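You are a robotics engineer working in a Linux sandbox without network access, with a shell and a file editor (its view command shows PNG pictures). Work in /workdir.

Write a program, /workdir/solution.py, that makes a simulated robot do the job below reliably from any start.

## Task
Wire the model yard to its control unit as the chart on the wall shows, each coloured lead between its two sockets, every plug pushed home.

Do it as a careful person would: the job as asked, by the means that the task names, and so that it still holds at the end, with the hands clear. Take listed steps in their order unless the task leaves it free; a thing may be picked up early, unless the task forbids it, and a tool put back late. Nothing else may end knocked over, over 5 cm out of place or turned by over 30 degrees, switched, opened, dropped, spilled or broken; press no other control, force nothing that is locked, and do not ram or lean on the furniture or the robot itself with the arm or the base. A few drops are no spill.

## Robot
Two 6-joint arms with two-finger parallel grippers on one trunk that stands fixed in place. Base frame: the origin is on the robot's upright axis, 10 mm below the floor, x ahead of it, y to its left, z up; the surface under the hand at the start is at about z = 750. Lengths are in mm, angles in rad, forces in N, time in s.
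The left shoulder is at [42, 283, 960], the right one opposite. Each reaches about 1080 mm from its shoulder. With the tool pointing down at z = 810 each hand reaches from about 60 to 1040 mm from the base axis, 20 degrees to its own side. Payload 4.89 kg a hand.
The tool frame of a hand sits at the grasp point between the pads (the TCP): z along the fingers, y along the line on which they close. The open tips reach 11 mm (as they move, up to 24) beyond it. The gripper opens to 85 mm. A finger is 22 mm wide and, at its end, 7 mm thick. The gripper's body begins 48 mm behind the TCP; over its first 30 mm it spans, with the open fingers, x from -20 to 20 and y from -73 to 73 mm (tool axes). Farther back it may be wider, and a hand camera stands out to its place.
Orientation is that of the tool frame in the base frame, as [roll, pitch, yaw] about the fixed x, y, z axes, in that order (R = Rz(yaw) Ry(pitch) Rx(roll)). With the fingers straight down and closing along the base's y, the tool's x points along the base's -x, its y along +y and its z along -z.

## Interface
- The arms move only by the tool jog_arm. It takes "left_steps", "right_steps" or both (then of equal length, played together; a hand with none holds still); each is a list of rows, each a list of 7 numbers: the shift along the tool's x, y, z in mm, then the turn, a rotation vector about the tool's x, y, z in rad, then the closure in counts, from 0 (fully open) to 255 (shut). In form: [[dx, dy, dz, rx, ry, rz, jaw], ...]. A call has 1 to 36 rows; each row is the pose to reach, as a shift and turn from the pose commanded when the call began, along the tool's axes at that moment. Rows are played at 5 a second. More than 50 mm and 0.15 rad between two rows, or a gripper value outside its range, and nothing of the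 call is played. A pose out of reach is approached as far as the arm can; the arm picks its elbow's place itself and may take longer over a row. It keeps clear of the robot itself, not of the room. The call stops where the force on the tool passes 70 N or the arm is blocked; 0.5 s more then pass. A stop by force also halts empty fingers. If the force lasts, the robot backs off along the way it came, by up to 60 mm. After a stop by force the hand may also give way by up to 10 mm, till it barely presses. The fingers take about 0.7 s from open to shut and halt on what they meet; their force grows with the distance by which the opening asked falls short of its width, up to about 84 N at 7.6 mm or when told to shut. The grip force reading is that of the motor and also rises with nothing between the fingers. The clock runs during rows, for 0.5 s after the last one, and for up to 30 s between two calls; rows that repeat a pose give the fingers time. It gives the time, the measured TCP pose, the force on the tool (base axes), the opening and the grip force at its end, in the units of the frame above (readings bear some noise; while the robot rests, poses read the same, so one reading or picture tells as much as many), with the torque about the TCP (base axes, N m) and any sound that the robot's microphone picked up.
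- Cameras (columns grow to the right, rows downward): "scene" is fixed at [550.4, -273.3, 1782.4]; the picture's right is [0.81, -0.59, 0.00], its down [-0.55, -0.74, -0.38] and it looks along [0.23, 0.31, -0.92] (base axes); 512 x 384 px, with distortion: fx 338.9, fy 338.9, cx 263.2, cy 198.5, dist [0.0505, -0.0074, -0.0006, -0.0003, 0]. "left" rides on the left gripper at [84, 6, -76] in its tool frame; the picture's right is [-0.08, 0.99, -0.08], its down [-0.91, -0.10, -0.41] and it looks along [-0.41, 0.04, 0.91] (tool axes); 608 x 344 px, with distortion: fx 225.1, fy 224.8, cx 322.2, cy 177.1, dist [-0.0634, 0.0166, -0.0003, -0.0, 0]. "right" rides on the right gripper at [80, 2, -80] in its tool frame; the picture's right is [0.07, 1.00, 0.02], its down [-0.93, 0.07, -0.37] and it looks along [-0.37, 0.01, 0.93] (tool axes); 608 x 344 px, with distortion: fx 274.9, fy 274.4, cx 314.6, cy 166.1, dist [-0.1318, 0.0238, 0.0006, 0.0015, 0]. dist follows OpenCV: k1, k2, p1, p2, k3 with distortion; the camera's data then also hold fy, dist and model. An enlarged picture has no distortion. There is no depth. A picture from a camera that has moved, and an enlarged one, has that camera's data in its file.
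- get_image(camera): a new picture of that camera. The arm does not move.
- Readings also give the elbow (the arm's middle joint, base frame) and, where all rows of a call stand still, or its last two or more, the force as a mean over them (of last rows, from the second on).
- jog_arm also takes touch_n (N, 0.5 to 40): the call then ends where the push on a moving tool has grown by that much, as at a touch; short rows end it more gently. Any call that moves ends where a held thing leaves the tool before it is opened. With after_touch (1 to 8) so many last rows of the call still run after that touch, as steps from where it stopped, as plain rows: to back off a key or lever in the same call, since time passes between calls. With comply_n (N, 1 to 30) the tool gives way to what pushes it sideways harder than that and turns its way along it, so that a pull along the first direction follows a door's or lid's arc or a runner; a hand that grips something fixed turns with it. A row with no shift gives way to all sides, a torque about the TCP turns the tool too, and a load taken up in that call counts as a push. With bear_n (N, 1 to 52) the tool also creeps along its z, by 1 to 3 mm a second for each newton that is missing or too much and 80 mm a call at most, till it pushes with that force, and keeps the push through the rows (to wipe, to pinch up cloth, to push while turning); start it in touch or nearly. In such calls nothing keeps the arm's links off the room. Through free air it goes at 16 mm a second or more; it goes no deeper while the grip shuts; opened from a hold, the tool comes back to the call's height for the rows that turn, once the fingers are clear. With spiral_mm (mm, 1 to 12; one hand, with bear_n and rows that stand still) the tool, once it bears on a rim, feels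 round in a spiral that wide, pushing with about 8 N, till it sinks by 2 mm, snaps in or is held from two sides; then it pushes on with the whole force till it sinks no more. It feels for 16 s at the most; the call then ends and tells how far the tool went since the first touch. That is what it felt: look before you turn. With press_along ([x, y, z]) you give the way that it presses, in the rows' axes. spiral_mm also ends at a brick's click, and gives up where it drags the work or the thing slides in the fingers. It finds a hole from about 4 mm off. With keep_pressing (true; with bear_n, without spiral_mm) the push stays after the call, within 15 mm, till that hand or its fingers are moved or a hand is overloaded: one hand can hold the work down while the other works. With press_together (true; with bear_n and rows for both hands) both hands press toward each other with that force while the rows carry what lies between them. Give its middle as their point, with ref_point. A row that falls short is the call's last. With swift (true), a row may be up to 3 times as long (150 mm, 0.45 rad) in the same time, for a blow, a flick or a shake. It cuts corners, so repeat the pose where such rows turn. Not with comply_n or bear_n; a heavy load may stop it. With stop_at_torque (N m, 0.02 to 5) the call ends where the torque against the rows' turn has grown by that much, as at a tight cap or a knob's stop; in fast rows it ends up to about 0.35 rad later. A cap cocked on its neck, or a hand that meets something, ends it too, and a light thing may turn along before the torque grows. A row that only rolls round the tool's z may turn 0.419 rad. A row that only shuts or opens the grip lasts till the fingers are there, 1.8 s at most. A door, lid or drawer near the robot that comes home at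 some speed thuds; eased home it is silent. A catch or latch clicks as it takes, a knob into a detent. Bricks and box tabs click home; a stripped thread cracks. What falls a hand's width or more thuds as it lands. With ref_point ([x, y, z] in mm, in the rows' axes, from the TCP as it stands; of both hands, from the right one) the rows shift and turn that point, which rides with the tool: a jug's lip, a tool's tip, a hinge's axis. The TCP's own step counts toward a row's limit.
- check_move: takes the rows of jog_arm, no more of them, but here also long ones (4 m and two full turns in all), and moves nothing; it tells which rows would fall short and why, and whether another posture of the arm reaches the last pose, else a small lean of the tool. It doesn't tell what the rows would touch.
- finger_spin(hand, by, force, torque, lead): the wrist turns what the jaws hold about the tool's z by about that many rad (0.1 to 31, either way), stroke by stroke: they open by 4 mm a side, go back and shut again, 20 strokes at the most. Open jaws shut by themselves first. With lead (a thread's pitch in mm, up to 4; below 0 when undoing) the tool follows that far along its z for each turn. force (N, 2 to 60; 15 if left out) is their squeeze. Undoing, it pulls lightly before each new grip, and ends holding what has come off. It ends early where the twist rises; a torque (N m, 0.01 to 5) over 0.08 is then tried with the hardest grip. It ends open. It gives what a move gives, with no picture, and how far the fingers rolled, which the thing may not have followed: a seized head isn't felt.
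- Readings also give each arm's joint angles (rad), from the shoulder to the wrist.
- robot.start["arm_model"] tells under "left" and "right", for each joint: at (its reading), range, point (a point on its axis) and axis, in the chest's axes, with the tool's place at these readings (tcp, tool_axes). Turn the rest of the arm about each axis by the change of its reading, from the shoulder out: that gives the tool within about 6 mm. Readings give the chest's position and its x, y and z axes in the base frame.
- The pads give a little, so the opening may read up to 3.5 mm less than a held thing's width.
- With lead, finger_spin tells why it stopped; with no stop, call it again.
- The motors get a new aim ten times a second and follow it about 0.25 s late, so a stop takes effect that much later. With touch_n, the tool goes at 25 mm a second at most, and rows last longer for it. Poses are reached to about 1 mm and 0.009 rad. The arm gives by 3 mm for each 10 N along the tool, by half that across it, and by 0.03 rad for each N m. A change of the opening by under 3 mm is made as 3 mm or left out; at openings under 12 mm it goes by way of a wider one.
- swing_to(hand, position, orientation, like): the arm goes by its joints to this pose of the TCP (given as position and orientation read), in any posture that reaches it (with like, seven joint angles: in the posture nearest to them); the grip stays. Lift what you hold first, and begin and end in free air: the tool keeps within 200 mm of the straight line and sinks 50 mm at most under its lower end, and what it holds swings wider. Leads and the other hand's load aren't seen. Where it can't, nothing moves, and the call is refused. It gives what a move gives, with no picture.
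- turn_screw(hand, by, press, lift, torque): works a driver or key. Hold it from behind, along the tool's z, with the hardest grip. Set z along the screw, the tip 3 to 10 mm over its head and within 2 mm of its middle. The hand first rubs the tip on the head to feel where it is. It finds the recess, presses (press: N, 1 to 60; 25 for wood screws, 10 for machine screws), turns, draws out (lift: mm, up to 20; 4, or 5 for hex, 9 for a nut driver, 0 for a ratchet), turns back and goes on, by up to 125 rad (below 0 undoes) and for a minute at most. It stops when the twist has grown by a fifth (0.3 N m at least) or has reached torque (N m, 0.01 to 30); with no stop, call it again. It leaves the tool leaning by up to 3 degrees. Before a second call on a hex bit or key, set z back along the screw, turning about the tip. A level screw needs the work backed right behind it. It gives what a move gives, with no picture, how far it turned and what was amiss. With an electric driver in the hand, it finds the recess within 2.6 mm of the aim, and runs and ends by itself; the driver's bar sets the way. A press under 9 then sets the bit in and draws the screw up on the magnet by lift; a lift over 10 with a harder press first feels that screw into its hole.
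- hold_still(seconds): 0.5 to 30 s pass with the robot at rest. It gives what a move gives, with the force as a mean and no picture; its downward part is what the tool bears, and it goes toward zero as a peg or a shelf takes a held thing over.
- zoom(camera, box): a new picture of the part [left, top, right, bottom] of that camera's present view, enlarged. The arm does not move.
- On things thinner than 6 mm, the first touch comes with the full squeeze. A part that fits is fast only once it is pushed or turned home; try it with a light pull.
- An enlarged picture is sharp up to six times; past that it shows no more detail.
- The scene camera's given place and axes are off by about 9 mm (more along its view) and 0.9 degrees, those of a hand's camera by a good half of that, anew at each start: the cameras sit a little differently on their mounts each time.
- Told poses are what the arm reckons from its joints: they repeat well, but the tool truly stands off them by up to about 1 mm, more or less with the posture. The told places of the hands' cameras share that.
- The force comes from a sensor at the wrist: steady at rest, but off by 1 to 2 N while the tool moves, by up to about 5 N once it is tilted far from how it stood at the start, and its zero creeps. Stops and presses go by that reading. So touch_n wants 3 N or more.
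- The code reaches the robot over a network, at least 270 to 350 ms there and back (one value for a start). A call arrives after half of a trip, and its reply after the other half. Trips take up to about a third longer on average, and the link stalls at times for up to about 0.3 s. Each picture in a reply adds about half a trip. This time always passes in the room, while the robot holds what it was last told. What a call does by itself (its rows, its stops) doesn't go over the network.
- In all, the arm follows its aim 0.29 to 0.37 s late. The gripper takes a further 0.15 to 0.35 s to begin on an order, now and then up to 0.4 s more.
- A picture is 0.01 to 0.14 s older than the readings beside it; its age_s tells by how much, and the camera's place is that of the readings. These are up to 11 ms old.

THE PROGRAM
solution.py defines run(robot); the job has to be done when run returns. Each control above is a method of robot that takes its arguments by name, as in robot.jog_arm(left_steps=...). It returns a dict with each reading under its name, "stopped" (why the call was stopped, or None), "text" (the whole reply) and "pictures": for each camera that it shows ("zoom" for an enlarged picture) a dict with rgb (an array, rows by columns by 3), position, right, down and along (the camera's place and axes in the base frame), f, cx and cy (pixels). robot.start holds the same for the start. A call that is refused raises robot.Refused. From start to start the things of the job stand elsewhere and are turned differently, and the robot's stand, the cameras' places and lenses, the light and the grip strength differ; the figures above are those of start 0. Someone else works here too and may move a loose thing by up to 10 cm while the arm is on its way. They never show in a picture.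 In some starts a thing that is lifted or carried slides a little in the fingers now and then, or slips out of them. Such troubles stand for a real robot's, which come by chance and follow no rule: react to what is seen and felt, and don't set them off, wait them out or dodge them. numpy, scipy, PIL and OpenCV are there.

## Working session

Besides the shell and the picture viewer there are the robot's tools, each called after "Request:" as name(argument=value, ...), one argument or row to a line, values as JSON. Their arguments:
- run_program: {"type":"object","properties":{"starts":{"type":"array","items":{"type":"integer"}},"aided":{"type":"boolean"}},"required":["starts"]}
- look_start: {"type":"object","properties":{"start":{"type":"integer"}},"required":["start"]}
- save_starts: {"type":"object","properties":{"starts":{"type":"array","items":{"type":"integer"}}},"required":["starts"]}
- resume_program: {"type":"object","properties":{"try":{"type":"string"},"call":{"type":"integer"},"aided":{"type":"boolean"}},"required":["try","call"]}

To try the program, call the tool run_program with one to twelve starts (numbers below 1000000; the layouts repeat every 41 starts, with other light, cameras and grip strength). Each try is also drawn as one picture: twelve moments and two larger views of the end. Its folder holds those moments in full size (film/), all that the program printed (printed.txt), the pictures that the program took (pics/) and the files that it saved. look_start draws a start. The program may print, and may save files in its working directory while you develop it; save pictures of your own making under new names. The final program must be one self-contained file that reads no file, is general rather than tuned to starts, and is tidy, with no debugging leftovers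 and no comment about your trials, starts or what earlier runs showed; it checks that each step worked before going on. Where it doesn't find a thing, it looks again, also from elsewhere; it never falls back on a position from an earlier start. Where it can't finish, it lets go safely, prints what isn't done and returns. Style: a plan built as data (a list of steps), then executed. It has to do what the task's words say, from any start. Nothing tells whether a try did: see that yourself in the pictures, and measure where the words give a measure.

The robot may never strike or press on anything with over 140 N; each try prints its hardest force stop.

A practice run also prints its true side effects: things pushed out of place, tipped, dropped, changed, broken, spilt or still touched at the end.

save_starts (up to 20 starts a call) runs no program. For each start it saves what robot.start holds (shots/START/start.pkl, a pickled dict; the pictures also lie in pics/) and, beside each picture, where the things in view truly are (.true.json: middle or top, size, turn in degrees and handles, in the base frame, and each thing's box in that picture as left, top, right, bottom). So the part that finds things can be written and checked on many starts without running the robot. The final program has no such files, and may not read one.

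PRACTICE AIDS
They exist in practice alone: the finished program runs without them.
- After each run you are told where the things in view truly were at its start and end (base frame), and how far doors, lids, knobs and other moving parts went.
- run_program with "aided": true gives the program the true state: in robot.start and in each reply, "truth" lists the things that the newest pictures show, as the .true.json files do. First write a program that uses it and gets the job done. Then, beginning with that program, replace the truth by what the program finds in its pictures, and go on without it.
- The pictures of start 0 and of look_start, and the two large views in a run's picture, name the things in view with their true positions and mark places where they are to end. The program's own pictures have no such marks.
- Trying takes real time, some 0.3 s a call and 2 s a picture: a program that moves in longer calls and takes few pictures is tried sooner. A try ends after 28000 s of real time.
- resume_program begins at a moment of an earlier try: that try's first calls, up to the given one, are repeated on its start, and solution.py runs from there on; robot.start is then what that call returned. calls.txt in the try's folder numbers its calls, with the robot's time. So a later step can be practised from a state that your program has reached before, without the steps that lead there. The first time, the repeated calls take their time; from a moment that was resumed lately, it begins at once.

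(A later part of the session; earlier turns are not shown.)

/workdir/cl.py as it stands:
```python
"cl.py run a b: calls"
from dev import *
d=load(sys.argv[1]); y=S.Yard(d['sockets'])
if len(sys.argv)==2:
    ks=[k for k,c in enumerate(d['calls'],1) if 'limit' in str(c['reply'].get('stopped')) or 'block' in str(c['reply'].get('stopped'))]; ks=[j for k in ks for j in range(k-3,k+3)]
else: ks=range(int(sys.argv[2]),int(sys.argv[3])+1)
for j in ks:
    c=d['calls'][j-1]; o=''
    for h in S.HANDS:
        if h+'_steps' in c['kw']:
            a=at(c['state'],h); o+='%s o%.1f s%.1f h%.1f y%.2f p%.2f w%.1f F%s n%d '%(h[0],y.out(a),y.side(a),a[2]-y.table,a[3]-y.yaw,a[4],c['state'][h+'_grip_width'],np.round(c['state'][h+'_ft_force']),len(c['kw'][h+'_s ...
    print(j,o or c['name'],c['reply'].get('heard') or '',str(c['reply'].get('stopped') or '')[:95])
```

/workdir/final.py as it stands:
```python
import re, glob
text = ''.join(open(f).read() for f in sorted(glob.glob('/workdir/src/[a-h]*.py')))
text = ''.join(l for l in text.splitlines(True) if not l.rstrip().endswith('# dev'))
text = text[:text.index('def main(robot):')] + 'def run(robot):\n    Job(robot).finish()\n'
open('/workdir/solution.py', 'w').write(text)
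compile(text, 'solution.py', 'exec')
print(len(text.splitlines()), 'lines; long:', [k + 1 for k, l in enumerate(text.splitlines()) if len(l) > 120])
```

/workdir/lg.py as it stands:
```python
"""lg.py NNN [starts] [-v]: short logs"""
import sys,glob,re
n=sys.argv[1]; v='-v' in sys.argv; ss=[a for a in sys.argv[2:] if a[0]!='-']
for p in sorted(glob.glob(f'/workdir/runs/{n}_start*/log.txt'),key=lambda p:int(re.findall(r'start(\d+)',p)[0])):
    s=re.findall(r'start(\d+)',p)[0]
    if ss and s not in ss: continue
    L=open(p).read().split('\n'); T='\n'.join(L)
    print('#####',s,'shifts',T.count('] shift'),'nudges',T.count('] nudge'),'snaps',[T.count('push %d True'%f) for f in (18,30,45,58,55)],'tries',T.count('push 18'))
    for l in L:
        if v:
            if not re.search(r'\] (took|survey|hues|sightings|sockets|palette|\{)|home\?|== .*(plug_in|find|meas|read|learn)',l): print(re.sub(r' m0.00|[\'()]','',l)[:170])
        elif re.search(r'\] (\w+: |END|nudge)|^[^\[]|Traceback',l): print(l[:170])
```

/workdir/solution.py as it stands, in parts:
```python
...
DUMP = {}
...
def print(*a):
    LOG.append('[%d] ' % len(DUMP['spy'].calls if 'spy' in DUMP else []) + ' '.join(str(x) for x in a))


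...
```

Request:
run_program(
  starts=[83,85,86,87,88,89,90,91,92,96,99,100],
)

```text
start 83: the program ran to its end; ended at 1156 s after 530 calls; force stops 0; side effects: none; picture: runs/039_start83/film.png
truly, at the start (base frame, mm): green lead middle [472.0, 231.0, 749.0]; green plug middle [584.0, 218.0, 752.0], turned -111.0 degrees; green plug middle [564.0, 166.0, 752.0], turned -111.0 degrees; red lead middle [629.0, 226.0, 752.0]; red plug middle [736.0, 193.0, 752.0], turned -122.0 degrees; red plug middle [706.0, 146.0, 752.0], turned -122.0 degrees; yellow lead middle [553.0, 48.0, 749.0]; yellow plug middle [664.0, 59.0, 752.0], turned -97.0 degrees; yellow plug middle [658.0, 3.0, 752.0], turned -98.0 degrees; blue lead middle [552.0, -38.0, 749.0]; blue plug middle [666.0, -44.0, 752.0], turned -109.0 degrees; blue plug middle [647.0, -97.0, 752.0], turned -109.0 degrees; orange lead middle [489.0, -222.0, 749.0]; orange plug middle [585.0, -165.0, 752.0], turned -74.0 degrees; orange plug middle [601.0, -219.0, 752.0], turned -74.0 degrees; white lead middle [579.0, -353.0, 749.0]
truly, at the end (base frame, mm): green lead middle [633.0, -152.0, 768.0]; green plug middle [737.0, -96.0, 789.0], turned -91.0 degrees; green plug middle [739.0, -216.0, 789.0], turned -91.0 degrees; red lead middle [651.0, 157.0, 767.0]; red plug middle [751.0, 261.0, 789.0], turned -91.0 degrees; red plug middle [741.0, 47.0, 789.0], turned -92.0 degrees; yellow lead middle [643.0, -155.0, 769.0]; yellow plug middle [739.0, -49.0, 789.0], turned -91.0 degrees; yellow plug middle [737.0, -263.0, 789.0], turned -92.0 degrees; blue lead middle [641.0, 160.0, 767.0]; blue plug middle [749.0, 213.0, 789.0], turned -91.0 degrees; blue plug middle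 [742.0, 94.0, 788.0], turned -92.0 degrees; orange lead middle [635.0, -226.0, 767.0]; orange plug middle [736.0, -144.0, 789.0], turned -91.0 degrees; orange plug middle [736.0, -311.0, 789.0], turned -92.0 degrees; white lead middle [643.0, 86.0, 769.0]

start 85: the program ran to its end; ended at 1098 s after 506 calls; force stops 0; side effects: none; picture: runs/039_start85/film.png
truly, at the start (base frame, mm): green lead middle [628.0, 298.0, 740.0]; green plug middle [741.0, 313.0, 743.0], turned -97.0 degrees; green plug middle [734.0, 257.0, 743.0], turned -97.0 degrees; red lead middle [677.0, 138.0, 740.0]; red plug middle [764.0, 164.0, 743.0], turned -59.0 degrees; red plug middle [792.0, 116.0, 743.0], turned -59.0 degrees; yellow lead middle [612.0, 87.0, 740.0]; yellow plug middle [723.0, 111.0, 743.0], turned -92.0 degrees; yellow plug middle [721.0, 55.0, 743.0], turned -92.0 degrees; blue lead middle [664.0, -84.0, 740.0]; blue plug middle [766.0, -39.0, 743.0], turned -76.0 degrees; blue plug middle [779.0, -93.0, 743.0], turned -76.0 degrees; orange lead middle [566.0, -170.0, 740.0]; orange plug middle [669.0, -123.0, 743.0], turned -80.0 degrees; orange plug middle [679.0, -179.0, 743.0], turned -80.0 degrees; white lead middle [561.0, -339.0, 740.0]
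truly, at the end (base frame, mm): green lead middle [689.0, -153.0, 760.0]; green plug middle [797.0, -96.0, 782.0], turned -92.0 degrees; green plug middle [792.0, -221.0, 781.0], turned -92.0 degrees; red lead middle [722.0, 184.0, 759.0]; red plug middle [811.0, 278.0, 781.0], turned -92.0 degrees; red plug middle [802.0, 54.0, 781.0], turned -92.0 degrees; yellow lead middle [700.0, -155.0, 761.0]; yellow plug middle [799.0, -46.0, 782.0], turned -92.0 degrees; yellow plug middle [789.0, -270.0, 781.0], turned -93.0 degrees; blue lead middle [702.0, 178.0, 758.0]; blue plug middle [810.0, 228.0, 782.0], turned -92.0 degrees; blue plug middle [803.0, 104.0, 781.0], turned -92.0 degrees; orange lead middle [690.0, -229.0, 759.0]; orange plug middle [795.0, -146.0, 781.0], turned -92.0 degrees; orange plug middle [788.0, -320.0, 781.0], turned -92.0 degrees; white lead middle [703.0, 95.0, 759.0]

start 86: the program ran to its end; ended at 1107 s after 488 calls; force stops 0; side effects: none; picture: runs/039_start86/film.png
truly, at the start (base frame, mm): green lead middle [786.0, 172.0, 740.0]; green plug middle [886.0, 120.0, 743.0], turned -132.0 degrees; green plug middle [849.0, 78.0, 743.0], turned -132.0 degrees; red lead middle [653.0, -45.0, 740.0]; red plug middle [757.0, -2.0, 743.0], turned -82.0 degrees; red plug middle [765.0, -57.0, 743.0], turned -82.0 degrees; yellow lead middle [699.0, -155.0, 740.0]; yellow plug middle [813.0, -145.0, 743.0], turned -94.0 degrees; yellow plug middle [801.0, -189.0, 743.0], turned -94.0 degrees; blue lead middle [681.0, -211.0, 742.0]; blue plug middle [799.0, -203.0, 745.0], turned -98.0 degrees; blue plug middle [770.0, -283.0, 743.0], turned -112.0 degrees; orange lead middle [714.0, -306.0, 740.0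]; orange plug middle [826.0, -320.0, 743.0], turned -113.0 degrees; orange plug middle [802.0, -375.0, 743.0], turned -113.0 degrees; white lead middle [619.0, -429.0, 740.0]
truly, at the end (base frame, mm): green lead middle [735.0, -319.0, 759.0]; green plug middle [850.0, -288.0, 779.0], turned -105.0 degrees; green plug middle [824.0, -404.0, 779.0], turned -105.0 degrees; red lead middle [826.0, -22.0, 758.0]; red plug middle [946.0, 56.0, 779.0], turned -105.0 degrees; red plug middle [887.0, -150.0, 779.0], turned -106.0 degrees; yellow lead middle [745.0, -323.0, 760.0]; yellow plug middle [863.0, -242.0, 779.0], turned -104.0 degrees; yellow plug middle [812.0, -450.0, 779.0], turned -105.0 degrees; blue lead middle [815.0, -20.0, 757.0]; blue plug middle [934.0, 10.0, 779.0], turned -105.0 degrees; blue plug middle [899.0, -104.0, 779.0], turned -105.0 degrees; orange lead middle [721.0, -390.0, 757.0]; orange plug middle [838.0, -334.0, 779.0], turned -105.0 degrees; orange plug middle [799.0, -496.0, 779.0], turned -105.0 degrees; white lead middle [800.0, -89.0, 760.0]

start 87: the program ran to its end; ended at 1072 s after 522 calls; force stops 0; side effects: none; picture: runs/039_start87/film.png
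truly, at the start (base frame, mm): green lead middle [588.0, 307.0, 749.0]; green plug middle [696.0, 276.0, 752.0], turned -121.0 degrees; green plug middle [667.0, 228.0, 752.0], turned -121.0 degrees; red lead middle [648.0, 165.0, 749.0]; red plug middle [756.0, 196.0, 752.0], turned -88.0 degrees; red plug middle [757.0, 140.0, 752.0], turned -88.0 degrees; yellow lead middle [643.0, -18.0, 749.0]; yellow plug middle [705.0, 76.0, 752.0], turned -48.0 degrees; yellow plug middle [743.0, 34.0, 752.0], turned -48.0 degrees; blue lead middle [603.0, -147.0, 749.0]; blue plug middle [671.0, -58.0, 752.0], turned -52.0 degrees; blue plug middle [705.0, -102.0, 752.0], turned -52.0 degrees; orange lead middle [587.0, -272.0, 749.0]; orange plug middle [684.0, -216.0, 752.0], turned -74.0 degrees; orange plug middle [700.0, -270.0, 752.0], turned -74.0 degrees; white lead middle [678.0, -349.0, 749.0]
truly, at the end (base frame, mm): green lead middle [706.0, -173.0, 768.0]; green plug middle [803.0, -106.0, 788.0], turned -85.0 degrees; green plug middle [818.0, -223.0, 788.0], turned -85.0 degrees; red lead middle [692.0, 133.0, 767.0]; red plug middle [780.0, 245.0, 788.0], turned -85.0 degrees; red plug middle [792.0, 34.0, 788.0], turned -86.0 degrees; yellow lead middle [716.0, -173.0, 768.0]; yellow plug middle [799.0, -60.0, 788.0], turned -85.0 degrees; yellow plug middle [821.0, -270.0, 788.0], turned -86.0 degrees; blue lead middle [682.0, 133.0, 767.0]; blue plug middle [784.0, 199.0, 788.0], turned -85.0 degrees; blue plug middle [788.0, 81.0, 788.0], turned -86.0 degrees; orange lead middle [716.0, -245.0, 767.0]; orange plug middle [807.0, -153.0, 788.0], turned -85.0 degrees; orange plug middle [825.0, -317.0, 788.0], turned -86.0 degrees; white lead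 middle [690.0, 63.0, 769.0]

start 88: the program ran to its end; ended at 1016 s after 467 calls; force stops 0; side effects: none; picture: runs/039_start88/film.png
truly, at the start (base frame, mm): green lead middle [711.0, 337.0, 741.0]; green plug middle [826.0, 347.0, 743.0], turned -100.0 degrees; green plug middle [812.0, 305.0, 743.0], turned -92.0 degrees; red lead middle [707.0, 256.0, 741.0]; red plug middle [805.0, 223.0, 743.0], turned -129.0 degrees; red plug middle [787.0, 166.0, 743.0], turned -127.0 degrees; yellow lead middle [631.0, 11.0, 740.0]; yellow plug middle [742.0, 24.0, 743.0], turned -98.0 degrees; yellow plug middle [735.0, -31.0, 743.0], turned -98.0 degrees; blue lead middle [696.0, -92.0, 740.0]; blue plug middle [808.0, -84.0, 743.0], turned -101.0 degrees; blue plug middle [798.0, -139.0, 743.0], turned -101.0 degrees; orange lead middle [599.0, -91.0, 741.0]; orange plug middle [711.0, -99.0, 743.0], turned -109.0 degrees; orange plug middle [693.0, -153.0, 743.0], turned -108.0 degrees; white lead middle [643.0, -395.0, 740.0]
truly, at the end (base frame, mm): green lead middle [723.0, -167.0, 758.0]; green plug middle [828.0, -110.0, 779.0], turned -92.0 degrees; green plug middle [828.0, -229.0, 779.0], turned -92.0 degrees; red lead middle [744.0, 145.0, 757.0]; red plug middle [843.0, 249.0, 779.0], turned -91.0 degrees; red plug middle [833.0, 34.0, 779.0], turned -92.0 degrees; yellow lead middle [733.0, -167.0, 759.0]; yellow plug middle [830.0, -62.0, 779.0], turned -91.0 degrees; yellow plug middle [827.0, -277.0, 779.0], turned -93.0 degrees; blue lead middle [733.0, 148.0, 757.0]; blue plug middle [842.0, 201.0, 779.0], turned -92.0 degrees; blue plug middle [834.0, 82.0, 779.0], turned -92.0 degrees; orange lead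 middle [725.0, -240.0, 757.0]; orange plug middle [827.0, -157.0, 779.0], turned -92.0 degrees; orange plug middle [825.0, -325.0, 779.0], turned -92.0 degrees; white lead middle [734.0, 74.0, 760.0]

start 89: the program ran to its end; ended at 1090 s after 538 calls; force stops 0; side effects: none; picture: runs/039_start89/film.png
truly, at the start (base frame, mm): green lead middle [579.0, 314.0, 738.0]; green plug middle [689.0, 287.0, 741.0], turned -118.0 degrees; green plug middle [662.0, 237.0, 741.0], turned -118.0 degrees; red lead middle [633.0, 189.0, 737.0]; red plug middle [740.0, 233.0, 741.0], turned -89.0 degrees; red plug middle [741.0, 177.0, 741.0], turned -89.0 degrees; yellow lead middle [628.0, 24.0, 739.0]; yellow plug middle [726.0, 79.0, 741.0], turned -75.0 degrees; yellow plug middle [742.0, 25.0, 741.0], turned -75.0 degrees; blue lead middle [624.0, -41.0, 738.0]; blue plug middle [727.0, -89.0, 741.0], turned -129.0 degrees; blue plug middle [691.0, -132.0, 741.0], turned -129.0 degrees; orange lead middle [528.0, -229.0, 738.0]; orange plug middle [611.0, -152.0, 741.0], turned -61.0 degrees; orange plug middle [638.0, -201.0, 741.0], turned -61.0 degrees; white lead middle [581.0, -386.0, 738.0]
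truly, at the end (base frame, mm): green lead middle [664.0, -161.0, 757.0]; green plug middle [771.0, -105.0, 778.0], turned -93.0 degrees; green plug middle [767.0, -227.0, 778.0], turned -93.0 degrees; red lead middle [689.0, 150.0, 756.0]; red plug middle [788.0, 260.0, 778.0], turned -92.0 degrees; red plug middle [777.0, 41.0, 778.0], turned -93.0 degrees; yellow lead middle [674.0, -164.0, 758.0]; yellow plug middle [772.0, -57.0, 778.0], turned -92.0 degrees; yellow plug middle [765.0, -276.0, 778.0], turned -93.0 degrees; blue lead middle [678.0, 155.0, 756.0]; blue plug middle [787.0, 212.0, 778.0], turned -92.0 degrees; blue plug middle [780.0, 90.0, 778.0], turned -93.0 degrees; orange lead middle [664.0, -236.0, 756.0]; orange plug middle [768.0, -154.0, 778.0], turned -92.0 degrees; orange plug middle [763.0, -325.0, 778.0], turned -93.0 degrees; white lead middle [679.0, 83.0, 758.0]

start 90: the program ran to its end; ended at 1152 s after 519 calls; force stops 0; side effects: none; picture: runs/039_start90/film.png
truly, at the start (base frame, mm): green lead middle [597.0, 263.0, 743.0]; green plug middle [708.0, 283.0, 746.0], turned -94.0 degrees; green plug middle [704.0, 227.0, 746.0], turned -94.0 degrees; red lead middle [628.0, 147.0, 743.0]; red plug middle [741.0, 151.0, 746.0], turned -103.0 degrees; red plug middle [728.0, 96.0, 746.0], turned -103.0 degrees; yellow lead middle [639.0, -55.0, 743.0]; yellow plug middle [736.0, 2.0, 746.0], turned -74.0 degrees; yellow plug middle [752.0, -52.0, 746.0], turned -74.0 degrees; blue lead middle [628.0, -147.0, 743.0]; blue plug middle [734.0, -109.0, 746.0], turned -85.0 degrees; blue plug middle [739.0, -164.0, 746.0], turned -85.0 degrees; orange lead middle [566.0, -171.0, 744.0]; orange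 plug middle [668.0, -124.0, 746.0], turned -80.0 degrees; orange plug middle [678.0, -179.0, 746.0], turned -80.0 degrees; white lead middle [670.0, -304.0, 743.0]
truly, at the end (base frame, mm): green lead middle [728.0, -182.0, 762.0]; green plug middle [827.0, -118.0, 783.0], turned -86.0 degrees; green plug middle [839.0, -235.0, 782.0], turned -87.0 degrees; red lead middle [719.0, 125.0, 761.0]; red plug middle [808.0, 237.0, 783.0], turned -86.0 degrees; red plug middle [818.0, 24.0, 783.0], turned -87.0 degrees; yellow lead middle [739.0, -184.0, 763.0]; yellow plug middle [824.0, -71.0, 783.0], turned -85.0 degrees; yellow plug middle [843.0, -283.0, 783.0], turned -87.0 degrees; blue lead middle [708.0, 126.0, 761.0]; blue plug middle [811.0, 189.0, 782.0], turned -86.0 degrees; blue plug middle [815.0, 71.0, 783.0], turned -86.0 degrees; orange lead middle [738.0, -257.0, 763.0]; orange plug middle [846.0, -330.0, 782.0], turned 94.0 degrees; orange plug middle [830.0, -165.0, 783.0], turned 94.0 degrees; white lead middle [716.0, 52.0, 762.0]

start 91: the program ran to its end; ended at 1106 s after 521 calls; force stops 0; side effects: none; picture: runs/039_start91/film.png
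truly, at the start (base frame, mm): green lead middle [631.0, 67.0, 751.0]; green plug middle [728.0, 124.0, 754.0], turned -74.0 degrees; green plug middle [744.0, 70.0, 754.0], turned -74.0 degrees; red lead middle [723.0, -36.0, 752.0]; red plug middle [826.0, 10.0, 754.0], turned -81.0 degrees; red plug middle [836.0, -46.0, 754.0], turned -80.0 degrees; yellow lead middle [663.0, -76.0, 751.0]; yellow plug middle [772.0, -98.0, 755.0], turned -117.0 degrees; yellow plug middle [748.0, -151.0, 754.0], turned -117.0 degrees; blue lead middle [700.0, -179.0, 751.0]; blue plug middle [812.0, -189.0, 754.0], turned -110.0 degrees; blue plug middle [793.0, -242.0, 754.0], turned -110.0 degrees; orange lead middle [631.0, -335.0, 751.0]; orange plug middle [734.0, -292.0, 754.0], turned -81.0 degrees; orange plug middle [743.0, -347.0, 754.0], turned -81.0 degrees; white lead middle [541.0, -344.0, 752.0]
truly, at the end (base frame, mm): green lead middle [712.0, -296.0, 770.0]; green plug middle [824.0, -260.0, 790.0], turned -102.0 degrees; green plug middle [804.0, -376.0, 789.0], turned -102.0 degrees; red lead middle [787.0, 4.0, 769.0]; red plug middle [904.0, 85.0, 790.0], turned -102.0 degrees; red plug middle [854.0, -121.0, 790.0], turned -103.0 degrees; yellow lead middle [721.0, -299.0, 771.0]; yellow plug middle [834.0, -214.0, 790.0], turned -102.0 degrees; yellow plug middle [795.0, -422.0, 790.0], turned -103.0 degrees; blue lead middle [776.0, 4.0, 769.0]; blue plug middle [893.0, 39.0, 790.0], turned -102.0 degrees; blue plug middle [864.0, -76.0, 790.0], turned -102.0 degrees; orange lead middle [700.0, -367.0, 768.0]; orange plug middle [814.0, -306.0, 790.0], turned -102.0 degrees; orange plug middle [783.0, -468.0, 790.0], turned -103.0 degrees;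 white lead middle [765.0, -66.0, 771.0]

start 92: the program ran to its end; ended at 987 s after 475 calls; force stops 0; side effects: none; picture: runs/039_start92/film.png
truly, at the start (base frame, mm): green lead middle [753.0, 162.0, 737.0]; green plug middle [854.0, 211.0, 740.0], turned -79.0 degrees; green plug middle [865.0, 156.0, 740.0], turned -79.0 degrees; red lead middle [640.0, 71.0, 737.0]; red plug middle [741.0, 20.0, 740.0], turned -131.0 degrees; red plug middle [704.0, -22.0, 740.0], turned -131.0 degrees; yellow lead middle [700.0, -87.0, 737.0]; yellow plug middle [812.0, -91.0, 740.0], turned -107.0 degrees; yellow plug middle [796.0, -145.0, 740.0], turned -107.0 degrees; blue lead middle [612.0, -135.0, 737.0]; blue plug middle [724.0, -143.0, 740.0], turned -109.0 degrees; blue plug middle [706.0, -196.0, 740.0], turned -109.0 degrees; orange lead middle [594.0, -241.0, 737.0]; orange plug middle [701.0, -274.0, 740.0], turned -122.0 degrees; orange plug middle [671.0, -322.0, 740.0], turned -122.0 degrees; white lead middle [487.0, -310.0, 737.0]
truly, at the end (base frame, mm): green lead middle [707.0, -281.0, 756.0]; green plug middle [817.0, -243.0, 776.0], turned -101.0 degrees; green plug middle [802.0, -359.0, 776.0], turned -101.0 degrees; red lead middle [774.0, 15.0, 755.0]; red plug middle [890.0, 97.0, 776.0], turned -100.0 degrees; red plug middle [844.0, -106.0, 776.0], turned -101.0 degrees; yellow lead middle [716.0, -285.0, 756.0]; yellow plug middle [826.0, -198.0, 776.0], turned -100.0 degrees; yellow plug middle [793.0, -404.0, 776.0], turned -101.0 degrees; blue lead middle [764.0, 16.0, 755.0]; blue plug middle [880.0, 52.0, 776.0], turned -101.0 degrees; blue plug middle [853.0, -61.0, 776.0], turned -101.0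 degrees; orange lead middle [697.0, -352.0, 755.0]; orange plug middle [809.0, -289.0, 776.0], turned -101.0 degrees; orange plug middle [784.0, -450.0, 776.0], turned -101.0 degrees; white lead middle [754.0, -52.0, 757.0]

start 96: the program ran to its end; ended at 1163 s after 540 calls; force stops 0; side effects: none; picture: runs/039_start96/film.png
truly, at the start (base frame, mm): green lead middle [517.0, 300.0, 746.0]; green plug middle [593.0, 382.0, 748.0], turned -59.0 degrees; green plug middle [623.0, 336.0, 748.0], turned -55.0 degrees; red lead middle [615.0, 328.0, 744.0]; red plug middle [727.0, 329.0, 747.0], turned -104.0 degrees; red plug middle [714.0, 274.0, 747.0], turned -104.0 degrees; yellow lead middle [570.0, 158.0, 744.0]; yellow plug middle [682.0, 153.0, 747.0], turned -107.0 degrees; yellow plug middle [666.0, 99.0, 747.0], turned -107.0 degrees; blue lead middle [580.0, 24.0, 745.0]; blue plug middle [687.0, -12.0, 747.0], turned -124.0 degrees; blue plug middle [655.0, -59.0, 748.0], turned -123.0 degrees; orange lead middle [641.0, -62.0, 744.0]; orange plug middle [752.0, -46.0, 747.0], turned -98.0 degrees; orange plug middle [745.0, -101.0, 747.0], turned -98.0 degrees; white lead middle [618.0, -255.0, 744.0]
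truly, at the end (base frame, mm): green lead middle [672.0, -81.0, 763.0]; green plug middle [770.0, -16.0, 783.0], turned -86.0 degrees; green plug middle [784.0, -133.0, 783.0], turned -86.0 degrees; red lead middle [659.0, 224.0, 761.0]; red plug middle [748.0, 335.0, 783.0], turned -85.0 degrees; red plug middle [759.0, 124.0, 783.0], turned -86.0 degrees; yellow lead middle [683.0, -84.0, 763.0]; yellow plug middle [766.0, 30.0, 783.0], turned -85.0 degrees; yellow plug middle [788.0, -179.0, 783.0], turned -86.0 degrees; blue lead middle [649.0, 225.0, 761.0]; blue plug middle [752.0, 288.0, 783.0], turned -85.0 degrees; blue plug middle [755.0, 171.0, 783.0], turned -86.0 degrees; orange lead middle [682.0, -154.0, 760.0]; orange plug middle [774.0, -63.0, 783.0], turned -85.0 degrees; orange plug middle [792.0, -226.0, 783.0], turned -86.0 degrees; white lead middle [658.0, 153.0, 763.0]

start 99: the program ran to its end; ended at 1178 s after 550 calls; force stops 0; side effects: none; picture: runs/039_start99/film.png
truly, at the start (base frame, mm): green lead middle [649.0, 313.0, 741.0]; green plug middle [757.0, 347.0, 744.0], turned -87.0 degrees; green plug middle [760.0, 291.0, 744.0], turned -87.0 degrees; red lead middle [615.0, 126.0, 742.0]; red plug middle [726.0, 153.0, 744.0], turned -94.0 degrees; red plug middle [722.0, 84.0, 744.0], turned -96.0 degrees; yellow lead middle [705.0, 94.0, 741.0]; yellow plug middle [795.0, 158.0, 744.0], turned -72.0 degrees; yellow plug middle [820.0, 106.0, 744.0], turned -69.0 degrees; blue lead middle [713.0, -99.0, 741.0]; blue plug middle [809.0, -40.0, 744.0], turned -71.0 degrees; blue plug middle [827.0, -94.0, 744.0], turned -71.0 degrees; orange lead middle [739.0, -174.0, 742.0]; orange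 plug middle [851.0, -158.0, 744.0], turned -95.0 degrees; orange plug middle [844.0, -212.0, 744.0], turned -98.0 degrees; white lead middle [764.0, -303.0, 741.0]
truly, at the end (base frame, mm): green lead middle [795.0, -142.0, 760.0]; green plug middle [887.0, -64.0, 782.0], turned -80.0 degrees; green plug middle [910.0, -185.0, 782.0], turned -80.0 degrees; red lead middle [749.0, 174.0, 762.0]; red plug middle [860.0, 81.0, 782.0], turned 100.0 degrees; red plug middle [822.0, 299.0, 782.0], turned 101.0 degrees; yellow lead middle [806.0, -142.0, 762.0]; yellow plug middle [878.0, -16.0, 782.0], turned -79.0 degrees; yellow plug middle [919.0, -233.0, 782.0], turned -80.0 degrees; blue lead middle [738.0, 174.0, 760.0]; blue plug middle [831.0, 251.0, 782.0], turned -80.0 degrees; blue plug middle [852.0, 129.0, 782.0], turned -80.0 degrees; orange lead middle [813.0, -216.0, 759.0]; orange plug middle [896.0, -113.0, 782.0], turned -79.0 degrees; orange plug middle [928.0, -282.0, 782.0], turned -80.0 degrees; white lead middle [754.0, 100.0, 762.0]

start 100: the program ran to its end; ended at 1161 s after 532 calls; force stops 0; side effects: none; picture: runs/039_start100/film.png
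truly, at the start (base frame, mm): green lead middle [800.0, 76.0, 751.0]; green plug middle [906.0, 115.0, 755.0], turned -84.0 degrees; green plug middle [912.0, 60.0, 755.0], turned -84.0 degrees; red lead middle [648.0, -20.0, 751.0]; red plug middle [758.0, 4.0, 755.0], turned -92.0 degrees; red plug middle [757.0, -52.0, 755.0], turned -92.0 degrees; yellow lead middle [736.0, -122.0, 751.0]; yellow plug middle [848.0, -102.0, 755.0], turned -94.0 degrees; yellow plug middle [844.0, -158.0, 755.0], turned -94.0 degrees; blue lead middle [647.0, -185.0, 751.0]; blue plug middle [760.0, -177.0, 755.0], turned -101.0 degrees; blue plug middle [749.0, -232.0, 755.0], turned -101.0 degrees; orange lead middle [644.0, -276.0, 751.0]; orange plug middle [757.0, -290.0, 755.0], turned -111.0 degrees; orange plug middle [736.0, -342.0, 755.0], turned -111.0 degrees; white lead middle [669.0, -415.0, 751.0]
truly, at the end (base frame, mm): green lead middle [729.0, -312.0, 770.0]; green plug middle [845.0, -278.0, 793.0], turned -104.0 degrees; green plug middle [816.0, -398.0, 792.0], turned -104.0 degrees; red lead middle [817.0, -2.0, 771.0]; red plug middle [934.0, 84.0, 793.0], turned -104.0 degrees; red plug middle [881.0, -133.0, 793.0], turned -104.0 degrees; yellow lead middle [740.0, -316.0, 772.0]; yellow plug middle [857.0, -230.0, 792.0], turned -103.0 degrees; yellow plug middle [805.0, -446.0, 793.0], turned -104.0 degrees; blue lead middle [806.0, 1.0, 770.0]; blue plug middle [923.0, 36.0, 793.0], turned -104.0 degrees; blue plug middle [892.0, -85.0, 793.0], turned -104.0 degrees; orange lead middle [715.0, -387.0, 770.0]; orange plug middle [834.0, -326.0, 793.0], turned -103.0 degrees; orange plug middle [793.0, -495.0, 793.0], turned -104.0 degrees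; white lead middle [791.0, -73.0, 772.0]
```

```bash
cd /workdir; python lg.py 039
```

```text
##### 83 shifts 9 nudges 0 snaps [0, 3, 9, 0, 0] tries 12
[530] END 1155.8 12 True Counter({None: 518, 'snap': 12})
##### 85 shifts 8 nudges 0 snaps [0, 5, 7, 0, 0] tries 12
[506] END 1098.3 12 True Counter({None: 494, 'snap': 12})
##### 86 shifts 7 nudges 0 snaps [0, 11, 1, 0, 0] tries 12
[488] END 1107.1 12 True Counter({None: 476, 'snap': 12})
##### 87 shifts 7 nudges 0 snaps [0, 0, 9, 3, 0] tries 12
[377] fetch: other leads lie in the white lead's place
[522] END 1072.0 12 True Counter({None: 510, 'snap': 12})
##### 88 shifts 7 nudges 0 snaps [10, 2, 0, 0, 0] tries 12
[467] END 1016.0 12 True Counter({None: 455, 'snap': 12})
##### 89 shifts 9 nudges 0 snaps [0, 5, 7, 0, 0] tries 12
[538] END 1090.2 12 True Counter({None: 526, 'snap': 12})
##### 90 shifts 9 nudges 0 snaps [0, 8, 4, 0, 0] tries 12
[519] END 1151.8 12 True Counter({None: 507, 'snap': 12})
##### 91 shifts 8 nudges 0 snaps [0, 4, 8, 0, 0] tries 12
[521] END 1106.2 12 True Counter({None: 509, 'snap': 12})
##### 92 shifts 6 nudges 0 snaps [0, 1, 11, 0, 0] tries 12
[475] END 986.8 12 True Counter({None: 463, 'snap': 12})
##### 96 shifts 9 nudges 1 snaps [0, 0, 10, 2, 0] tries 12
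[73] set_aside: the lead slipped out of the fingers
[412] nudge white right o294 s24 a8 m0.00 [ -0. -35.   0.]
[540] END 1162.9 12 True Counter({None: 528, 'snap': 12})
##### 99 shifts 9 nudges 0 snaps [0, 0, 10, 2, 0] tries 12
[550] END 1177.6 12 True Counter({None: 538, 'snap': 12})
##### 100 shifts 8 nudges 0 snaps [0, 0, 11, 1, 0] tries 12
[532] END 1161.2 12 True Counter({None: 520, 'snap': 12})
```

```bash
cd /workdir && python cl.py 039_start96 70 78 | cut -c1-110; python final.py && python - <<'EOF'
import ast,re
src=open('/workdir/solution.py').read(); t=ast.parse(src)
names=[n.name for n in ast.walk(t) if isinstance(n,(ast.FunctionDef,ast.ClassDef))]
names+=[a.asname or a.name for n in ast.walk(t) if isinstance(n,(ast.Import,ast.ImportFrom)) for a in n.names]
names+=[x.id for n in t.body if isinstance(n,ast.Assign) for tg in n.targets for x in ast.walk(tg) if isinstance(x,ast.Name)]
names+=[n.attr for n in ast.walk(t) if isinstance(n,ast.Attribute) and isinstance(n.ctx,ast.Store)]
print('unused:',[n for n in set(names) if len(re.findall(r'\b%s\b'%n,src))<2])
for f in ast.walk(t):
    if isinstance(f,ast.FunctionDef):
        st={x.id for x in ast.walk(f) if isinstance(x,ast.Name) and isinstance(x.ctx,ast.Store)}|{a.arg for a in f.args.args}
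        ld={x.id for x in ast.walk(f) if isinstance(x,ast.Name) and isinstance(x.ctx,ast.Load)}
        if st-ld-{'_','self'}: print(f.name,st-ld-{'_','self'})
print([l for l in src.splitlines() if re.search(r'print\(|DUMP|tell\(|truth|open\(|arctan2\(\w+\[1\]',l)])
EOF
sed -n '/def upper_strand/,/def set_aside/p' solution.py | sed -n '/def lay_path/,$p'; sed -n '/    def plan/,$p' solution.py
```

```text
70 l o261.8 s29.8 h24.2 y0.85 p0.00 w2.4 F[-0. -1.  1.] n2   
71 l o189.4 s-24.3 h259.8 y0.85 p0.00 w1.6 F[-1.  0. -1.] n14   
72 l o277.9 s1.1 h260.7 y1.57 p-0.00 w0.8 F[-2. -1.  0.] n6   
73 l o469.1 s0.2 h27.5 y1.57 p-0.00 w0.0 F[-0. -0.  1.] n24   
74 l o469.2 s0.3 h27.8 y1.57 p-0.00 w0.0 F[-0. -1.  0.] n1   
75 l o469.2 s0.3 h28.0 y1.57 p-0.00 w14.9 F[-0. -1. -0.] n2   
76 l o469.5 s0.5 h42.1 y1.57 p-0.00 w14.9 F[-0. -1. -1.] n2   
77 l o469.4 s0.4 h42.1 y1.57 p-0.00 w54.8 F[-0. -1. -1.] n2   
78 l o469.2 s0.4 h102.2 y1.57 p-0.00 w54.8 F[ 0. -0. -1.] n4   
1326 lines; long: [1098]
unused: ['run', '__post_init__']
['    return np.arctan2(way[1], way[0])', '        plane = np.arctan2(way[1], way[0]) + self.side * np.arcsin(min(1.0, self.inset / np.linalg.norm(way)))', '                print(f"{action.__name__}: {trouble}")', '            print("Not done: these leads are not plugged in at both ends:", ", ".join(undone))', '            print("Not done: the plugs could not be checked.")']
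    def lay_path(self, grip, ends, bend, place):
        """Lifts a lead by its cord till it hangs, then lays it down flat, with its ends at the place."""
        uneven, ahead = np.linalg.norm((grip[:3] - bend)[:2]), heading(place.yaw)
        reach = 178 * self.yard.scale + uneven
        toward = (np.mean(ends, 0) - grip[:3]) * [1, 1, 0]
        across = grip[3] + np.copysign(np.pi / 2, toward @ heading(grip[3] + np.pi / 2))
        end = pose(place.middle - (reach - uneven / 2) * ahead + TIPS * UP, grip[3] + wrap(place.yaw - across))
        return [grip + pose(0.1 * toward + 90 * UP), grip + pose(0.5 * toward + (reach + 65) * UP)] + [
            end + pose(before * ahead + height * UP) for before, height in (
                (reach + 20, reach + 65), (reach + 20, reach + 25), (60, 0.55 * reach), (0, 20), (0, 2.3))]

    def best_move(self, hand, spot, ends, bend, places):
        """(cost, grip, path, place) of the best way for this hand to take a lead to one of the places."""
        grips = [grip for grip in self.cord_grips(hand, spot)
                 if self.eyes.allows(hand, self.lay_path(grip, ends, bend, places[0][1])[1])]
        for (cost, place), grip in product(places, sorted(grips, key=lambda at: abs(at[3]))):
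            path = self.lay_path(grip, ends, bend, place)
            if all(self.eyes.allows(hand, at) for at in (path[-1] - pose(40 * heading(0)), path[-1], path[2])):
                return cost, grip, path, place
        return np.inf, None, None, None

    def shift(self, colour, places):
        """Takes a loose lead by its bend and lays it at one of the places."""
        layout = self.layout()
        ends = layout.ends(colour)
        bend = farthest(layout.points[colour], ends)
        wanted = cheapest((gap([spot.middle], [bend]) - 3 * min(spot.room, 6), spot)
                          for spot in self.cord_spots(layout, colour) + self.upper_strand(layout, colour, bend)
                          if any(self.cord_grips(hand, spot) for hand in HANDS))
        if wanted is None:
            raise Trouble(f"the {colour} cord lies free nowhere")
        hand = cheapest((self.best_move(hand, wanted, ends, bend, places)[0] - 0.01 * side * self.yard.side(bend), hand)
                        for hand, side in HANDS.items())
        seen = self.eyes.scan(hand, wanted.middle, self.seated)
        spots = self.cord_spots(seen, colour)
        if len(seen.points[colour]) and gap([tip := farthest(seen.points[colour], ends)], [bend]) < 45:
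            spots = self.upper_strand(seen, colour, tip) or spots
        spot = cheapest((gap([spot.middle], [wanted.middle]) - 2 * min(spot.room, 5), spot) for spot in spots)
        grip = None
        if spot and gap([spot.middle], [wanted.middle]) < 100:
            _, grip, path, place = self.best_move(hand, spot, ends, bend, places)
        if grip is None:
            self.missed.append(wanted.middle)
            raise Trouble(f"the {colour} cord cannot be gripped where it was seen")
        self.take_cord(hand, grip, spot.opening)
        self.carry(hand, *path[:2], step=20, touch_n=8)
        self.carry(hand, path[2], step=20)
        self.carry(hand, *path[3:], step=15)
        self.release(hand)
        self.last_seen[colour] = place.middle

    def set_aside(self, colour, earlier):
    def plan(self):
        """The steps that are still to be done, as far as they can be told now: [(action, *arguments)]."""
        eyes = self.eyes
        if len(eyes.palettes) < len(HANDS):
            return [(eyes.find_yard,), (eyes.measure_sockets,), (self.read_chart,), (eyes.learn_colours,)]
        if self.rig.popped:
            return [(self.inspect,)]
        unwired = [colour for colour in self.wiring if self.open_sockets(colour) and self.failures[colour] < PATIENCE]
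        if unwired and self.surveyed is None:
            return [(self.layout,)]
        order = sorted(unwired, key=lambda lead: (
            self.failures[lead] // 3, self.is_loose(lead), abs(self.side_of(lead) - self.lane(lead))))
        steps, cleared = [], set()
        for colour in order:
            cleared.add(colour)
            for lead in self.blockers(colour):
                if lead not in cleared:
                    steps.append((self.set_aside, lead, tuple(order[:order.index(lead)])))
                    cleared.add(lead)
            if self.is_loose(colour):
                steps.append((self.fetch, colour))
            steps += [(self.plug_in, colour) for _ in self.open_sockets(colour)]
        return steps + [(self.inspect,)] if steps or not self.inspected else []

    def execute(self, steps):
        """Does the steps in turn, up to the first that does not work."""
        for action, *arguments in steps:
            try:
                before = len(self.missed)
                action(*arguments)
                del self.missed[before:]
                if self.rig.popped:
                    raise Trouble("a plug was heard coming out")
            except (Trouble, self.rig.robot.Refused, *UNREADABLE) as trouble:
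                print(f"{action.__name__}: {trouble}")
                self.failures[arguments[0] if arguments else None] += 1
                self.let_go()
                return

    def finish(self):
        """Plans and executes; after a step that did not work, plans anew from what is seen."""
        while self.failures[None] < PATIENCE and (steps := self.plan()):
            self.execute(steps)
        if self.yard:
            self.execute([(self.withdraw,)])
        undone = [colour for colour in COLOURS if colour not in self.wiring or self.open_sockets(colour)]
        if undone:
            print("Not done: these leads are not plugged in at both ends:", ", ".join(undone))
        elif not self.inspected:
            print("Not done: the plugs could not be checked.")


def run(robot):
    Job(robot).finish()
```

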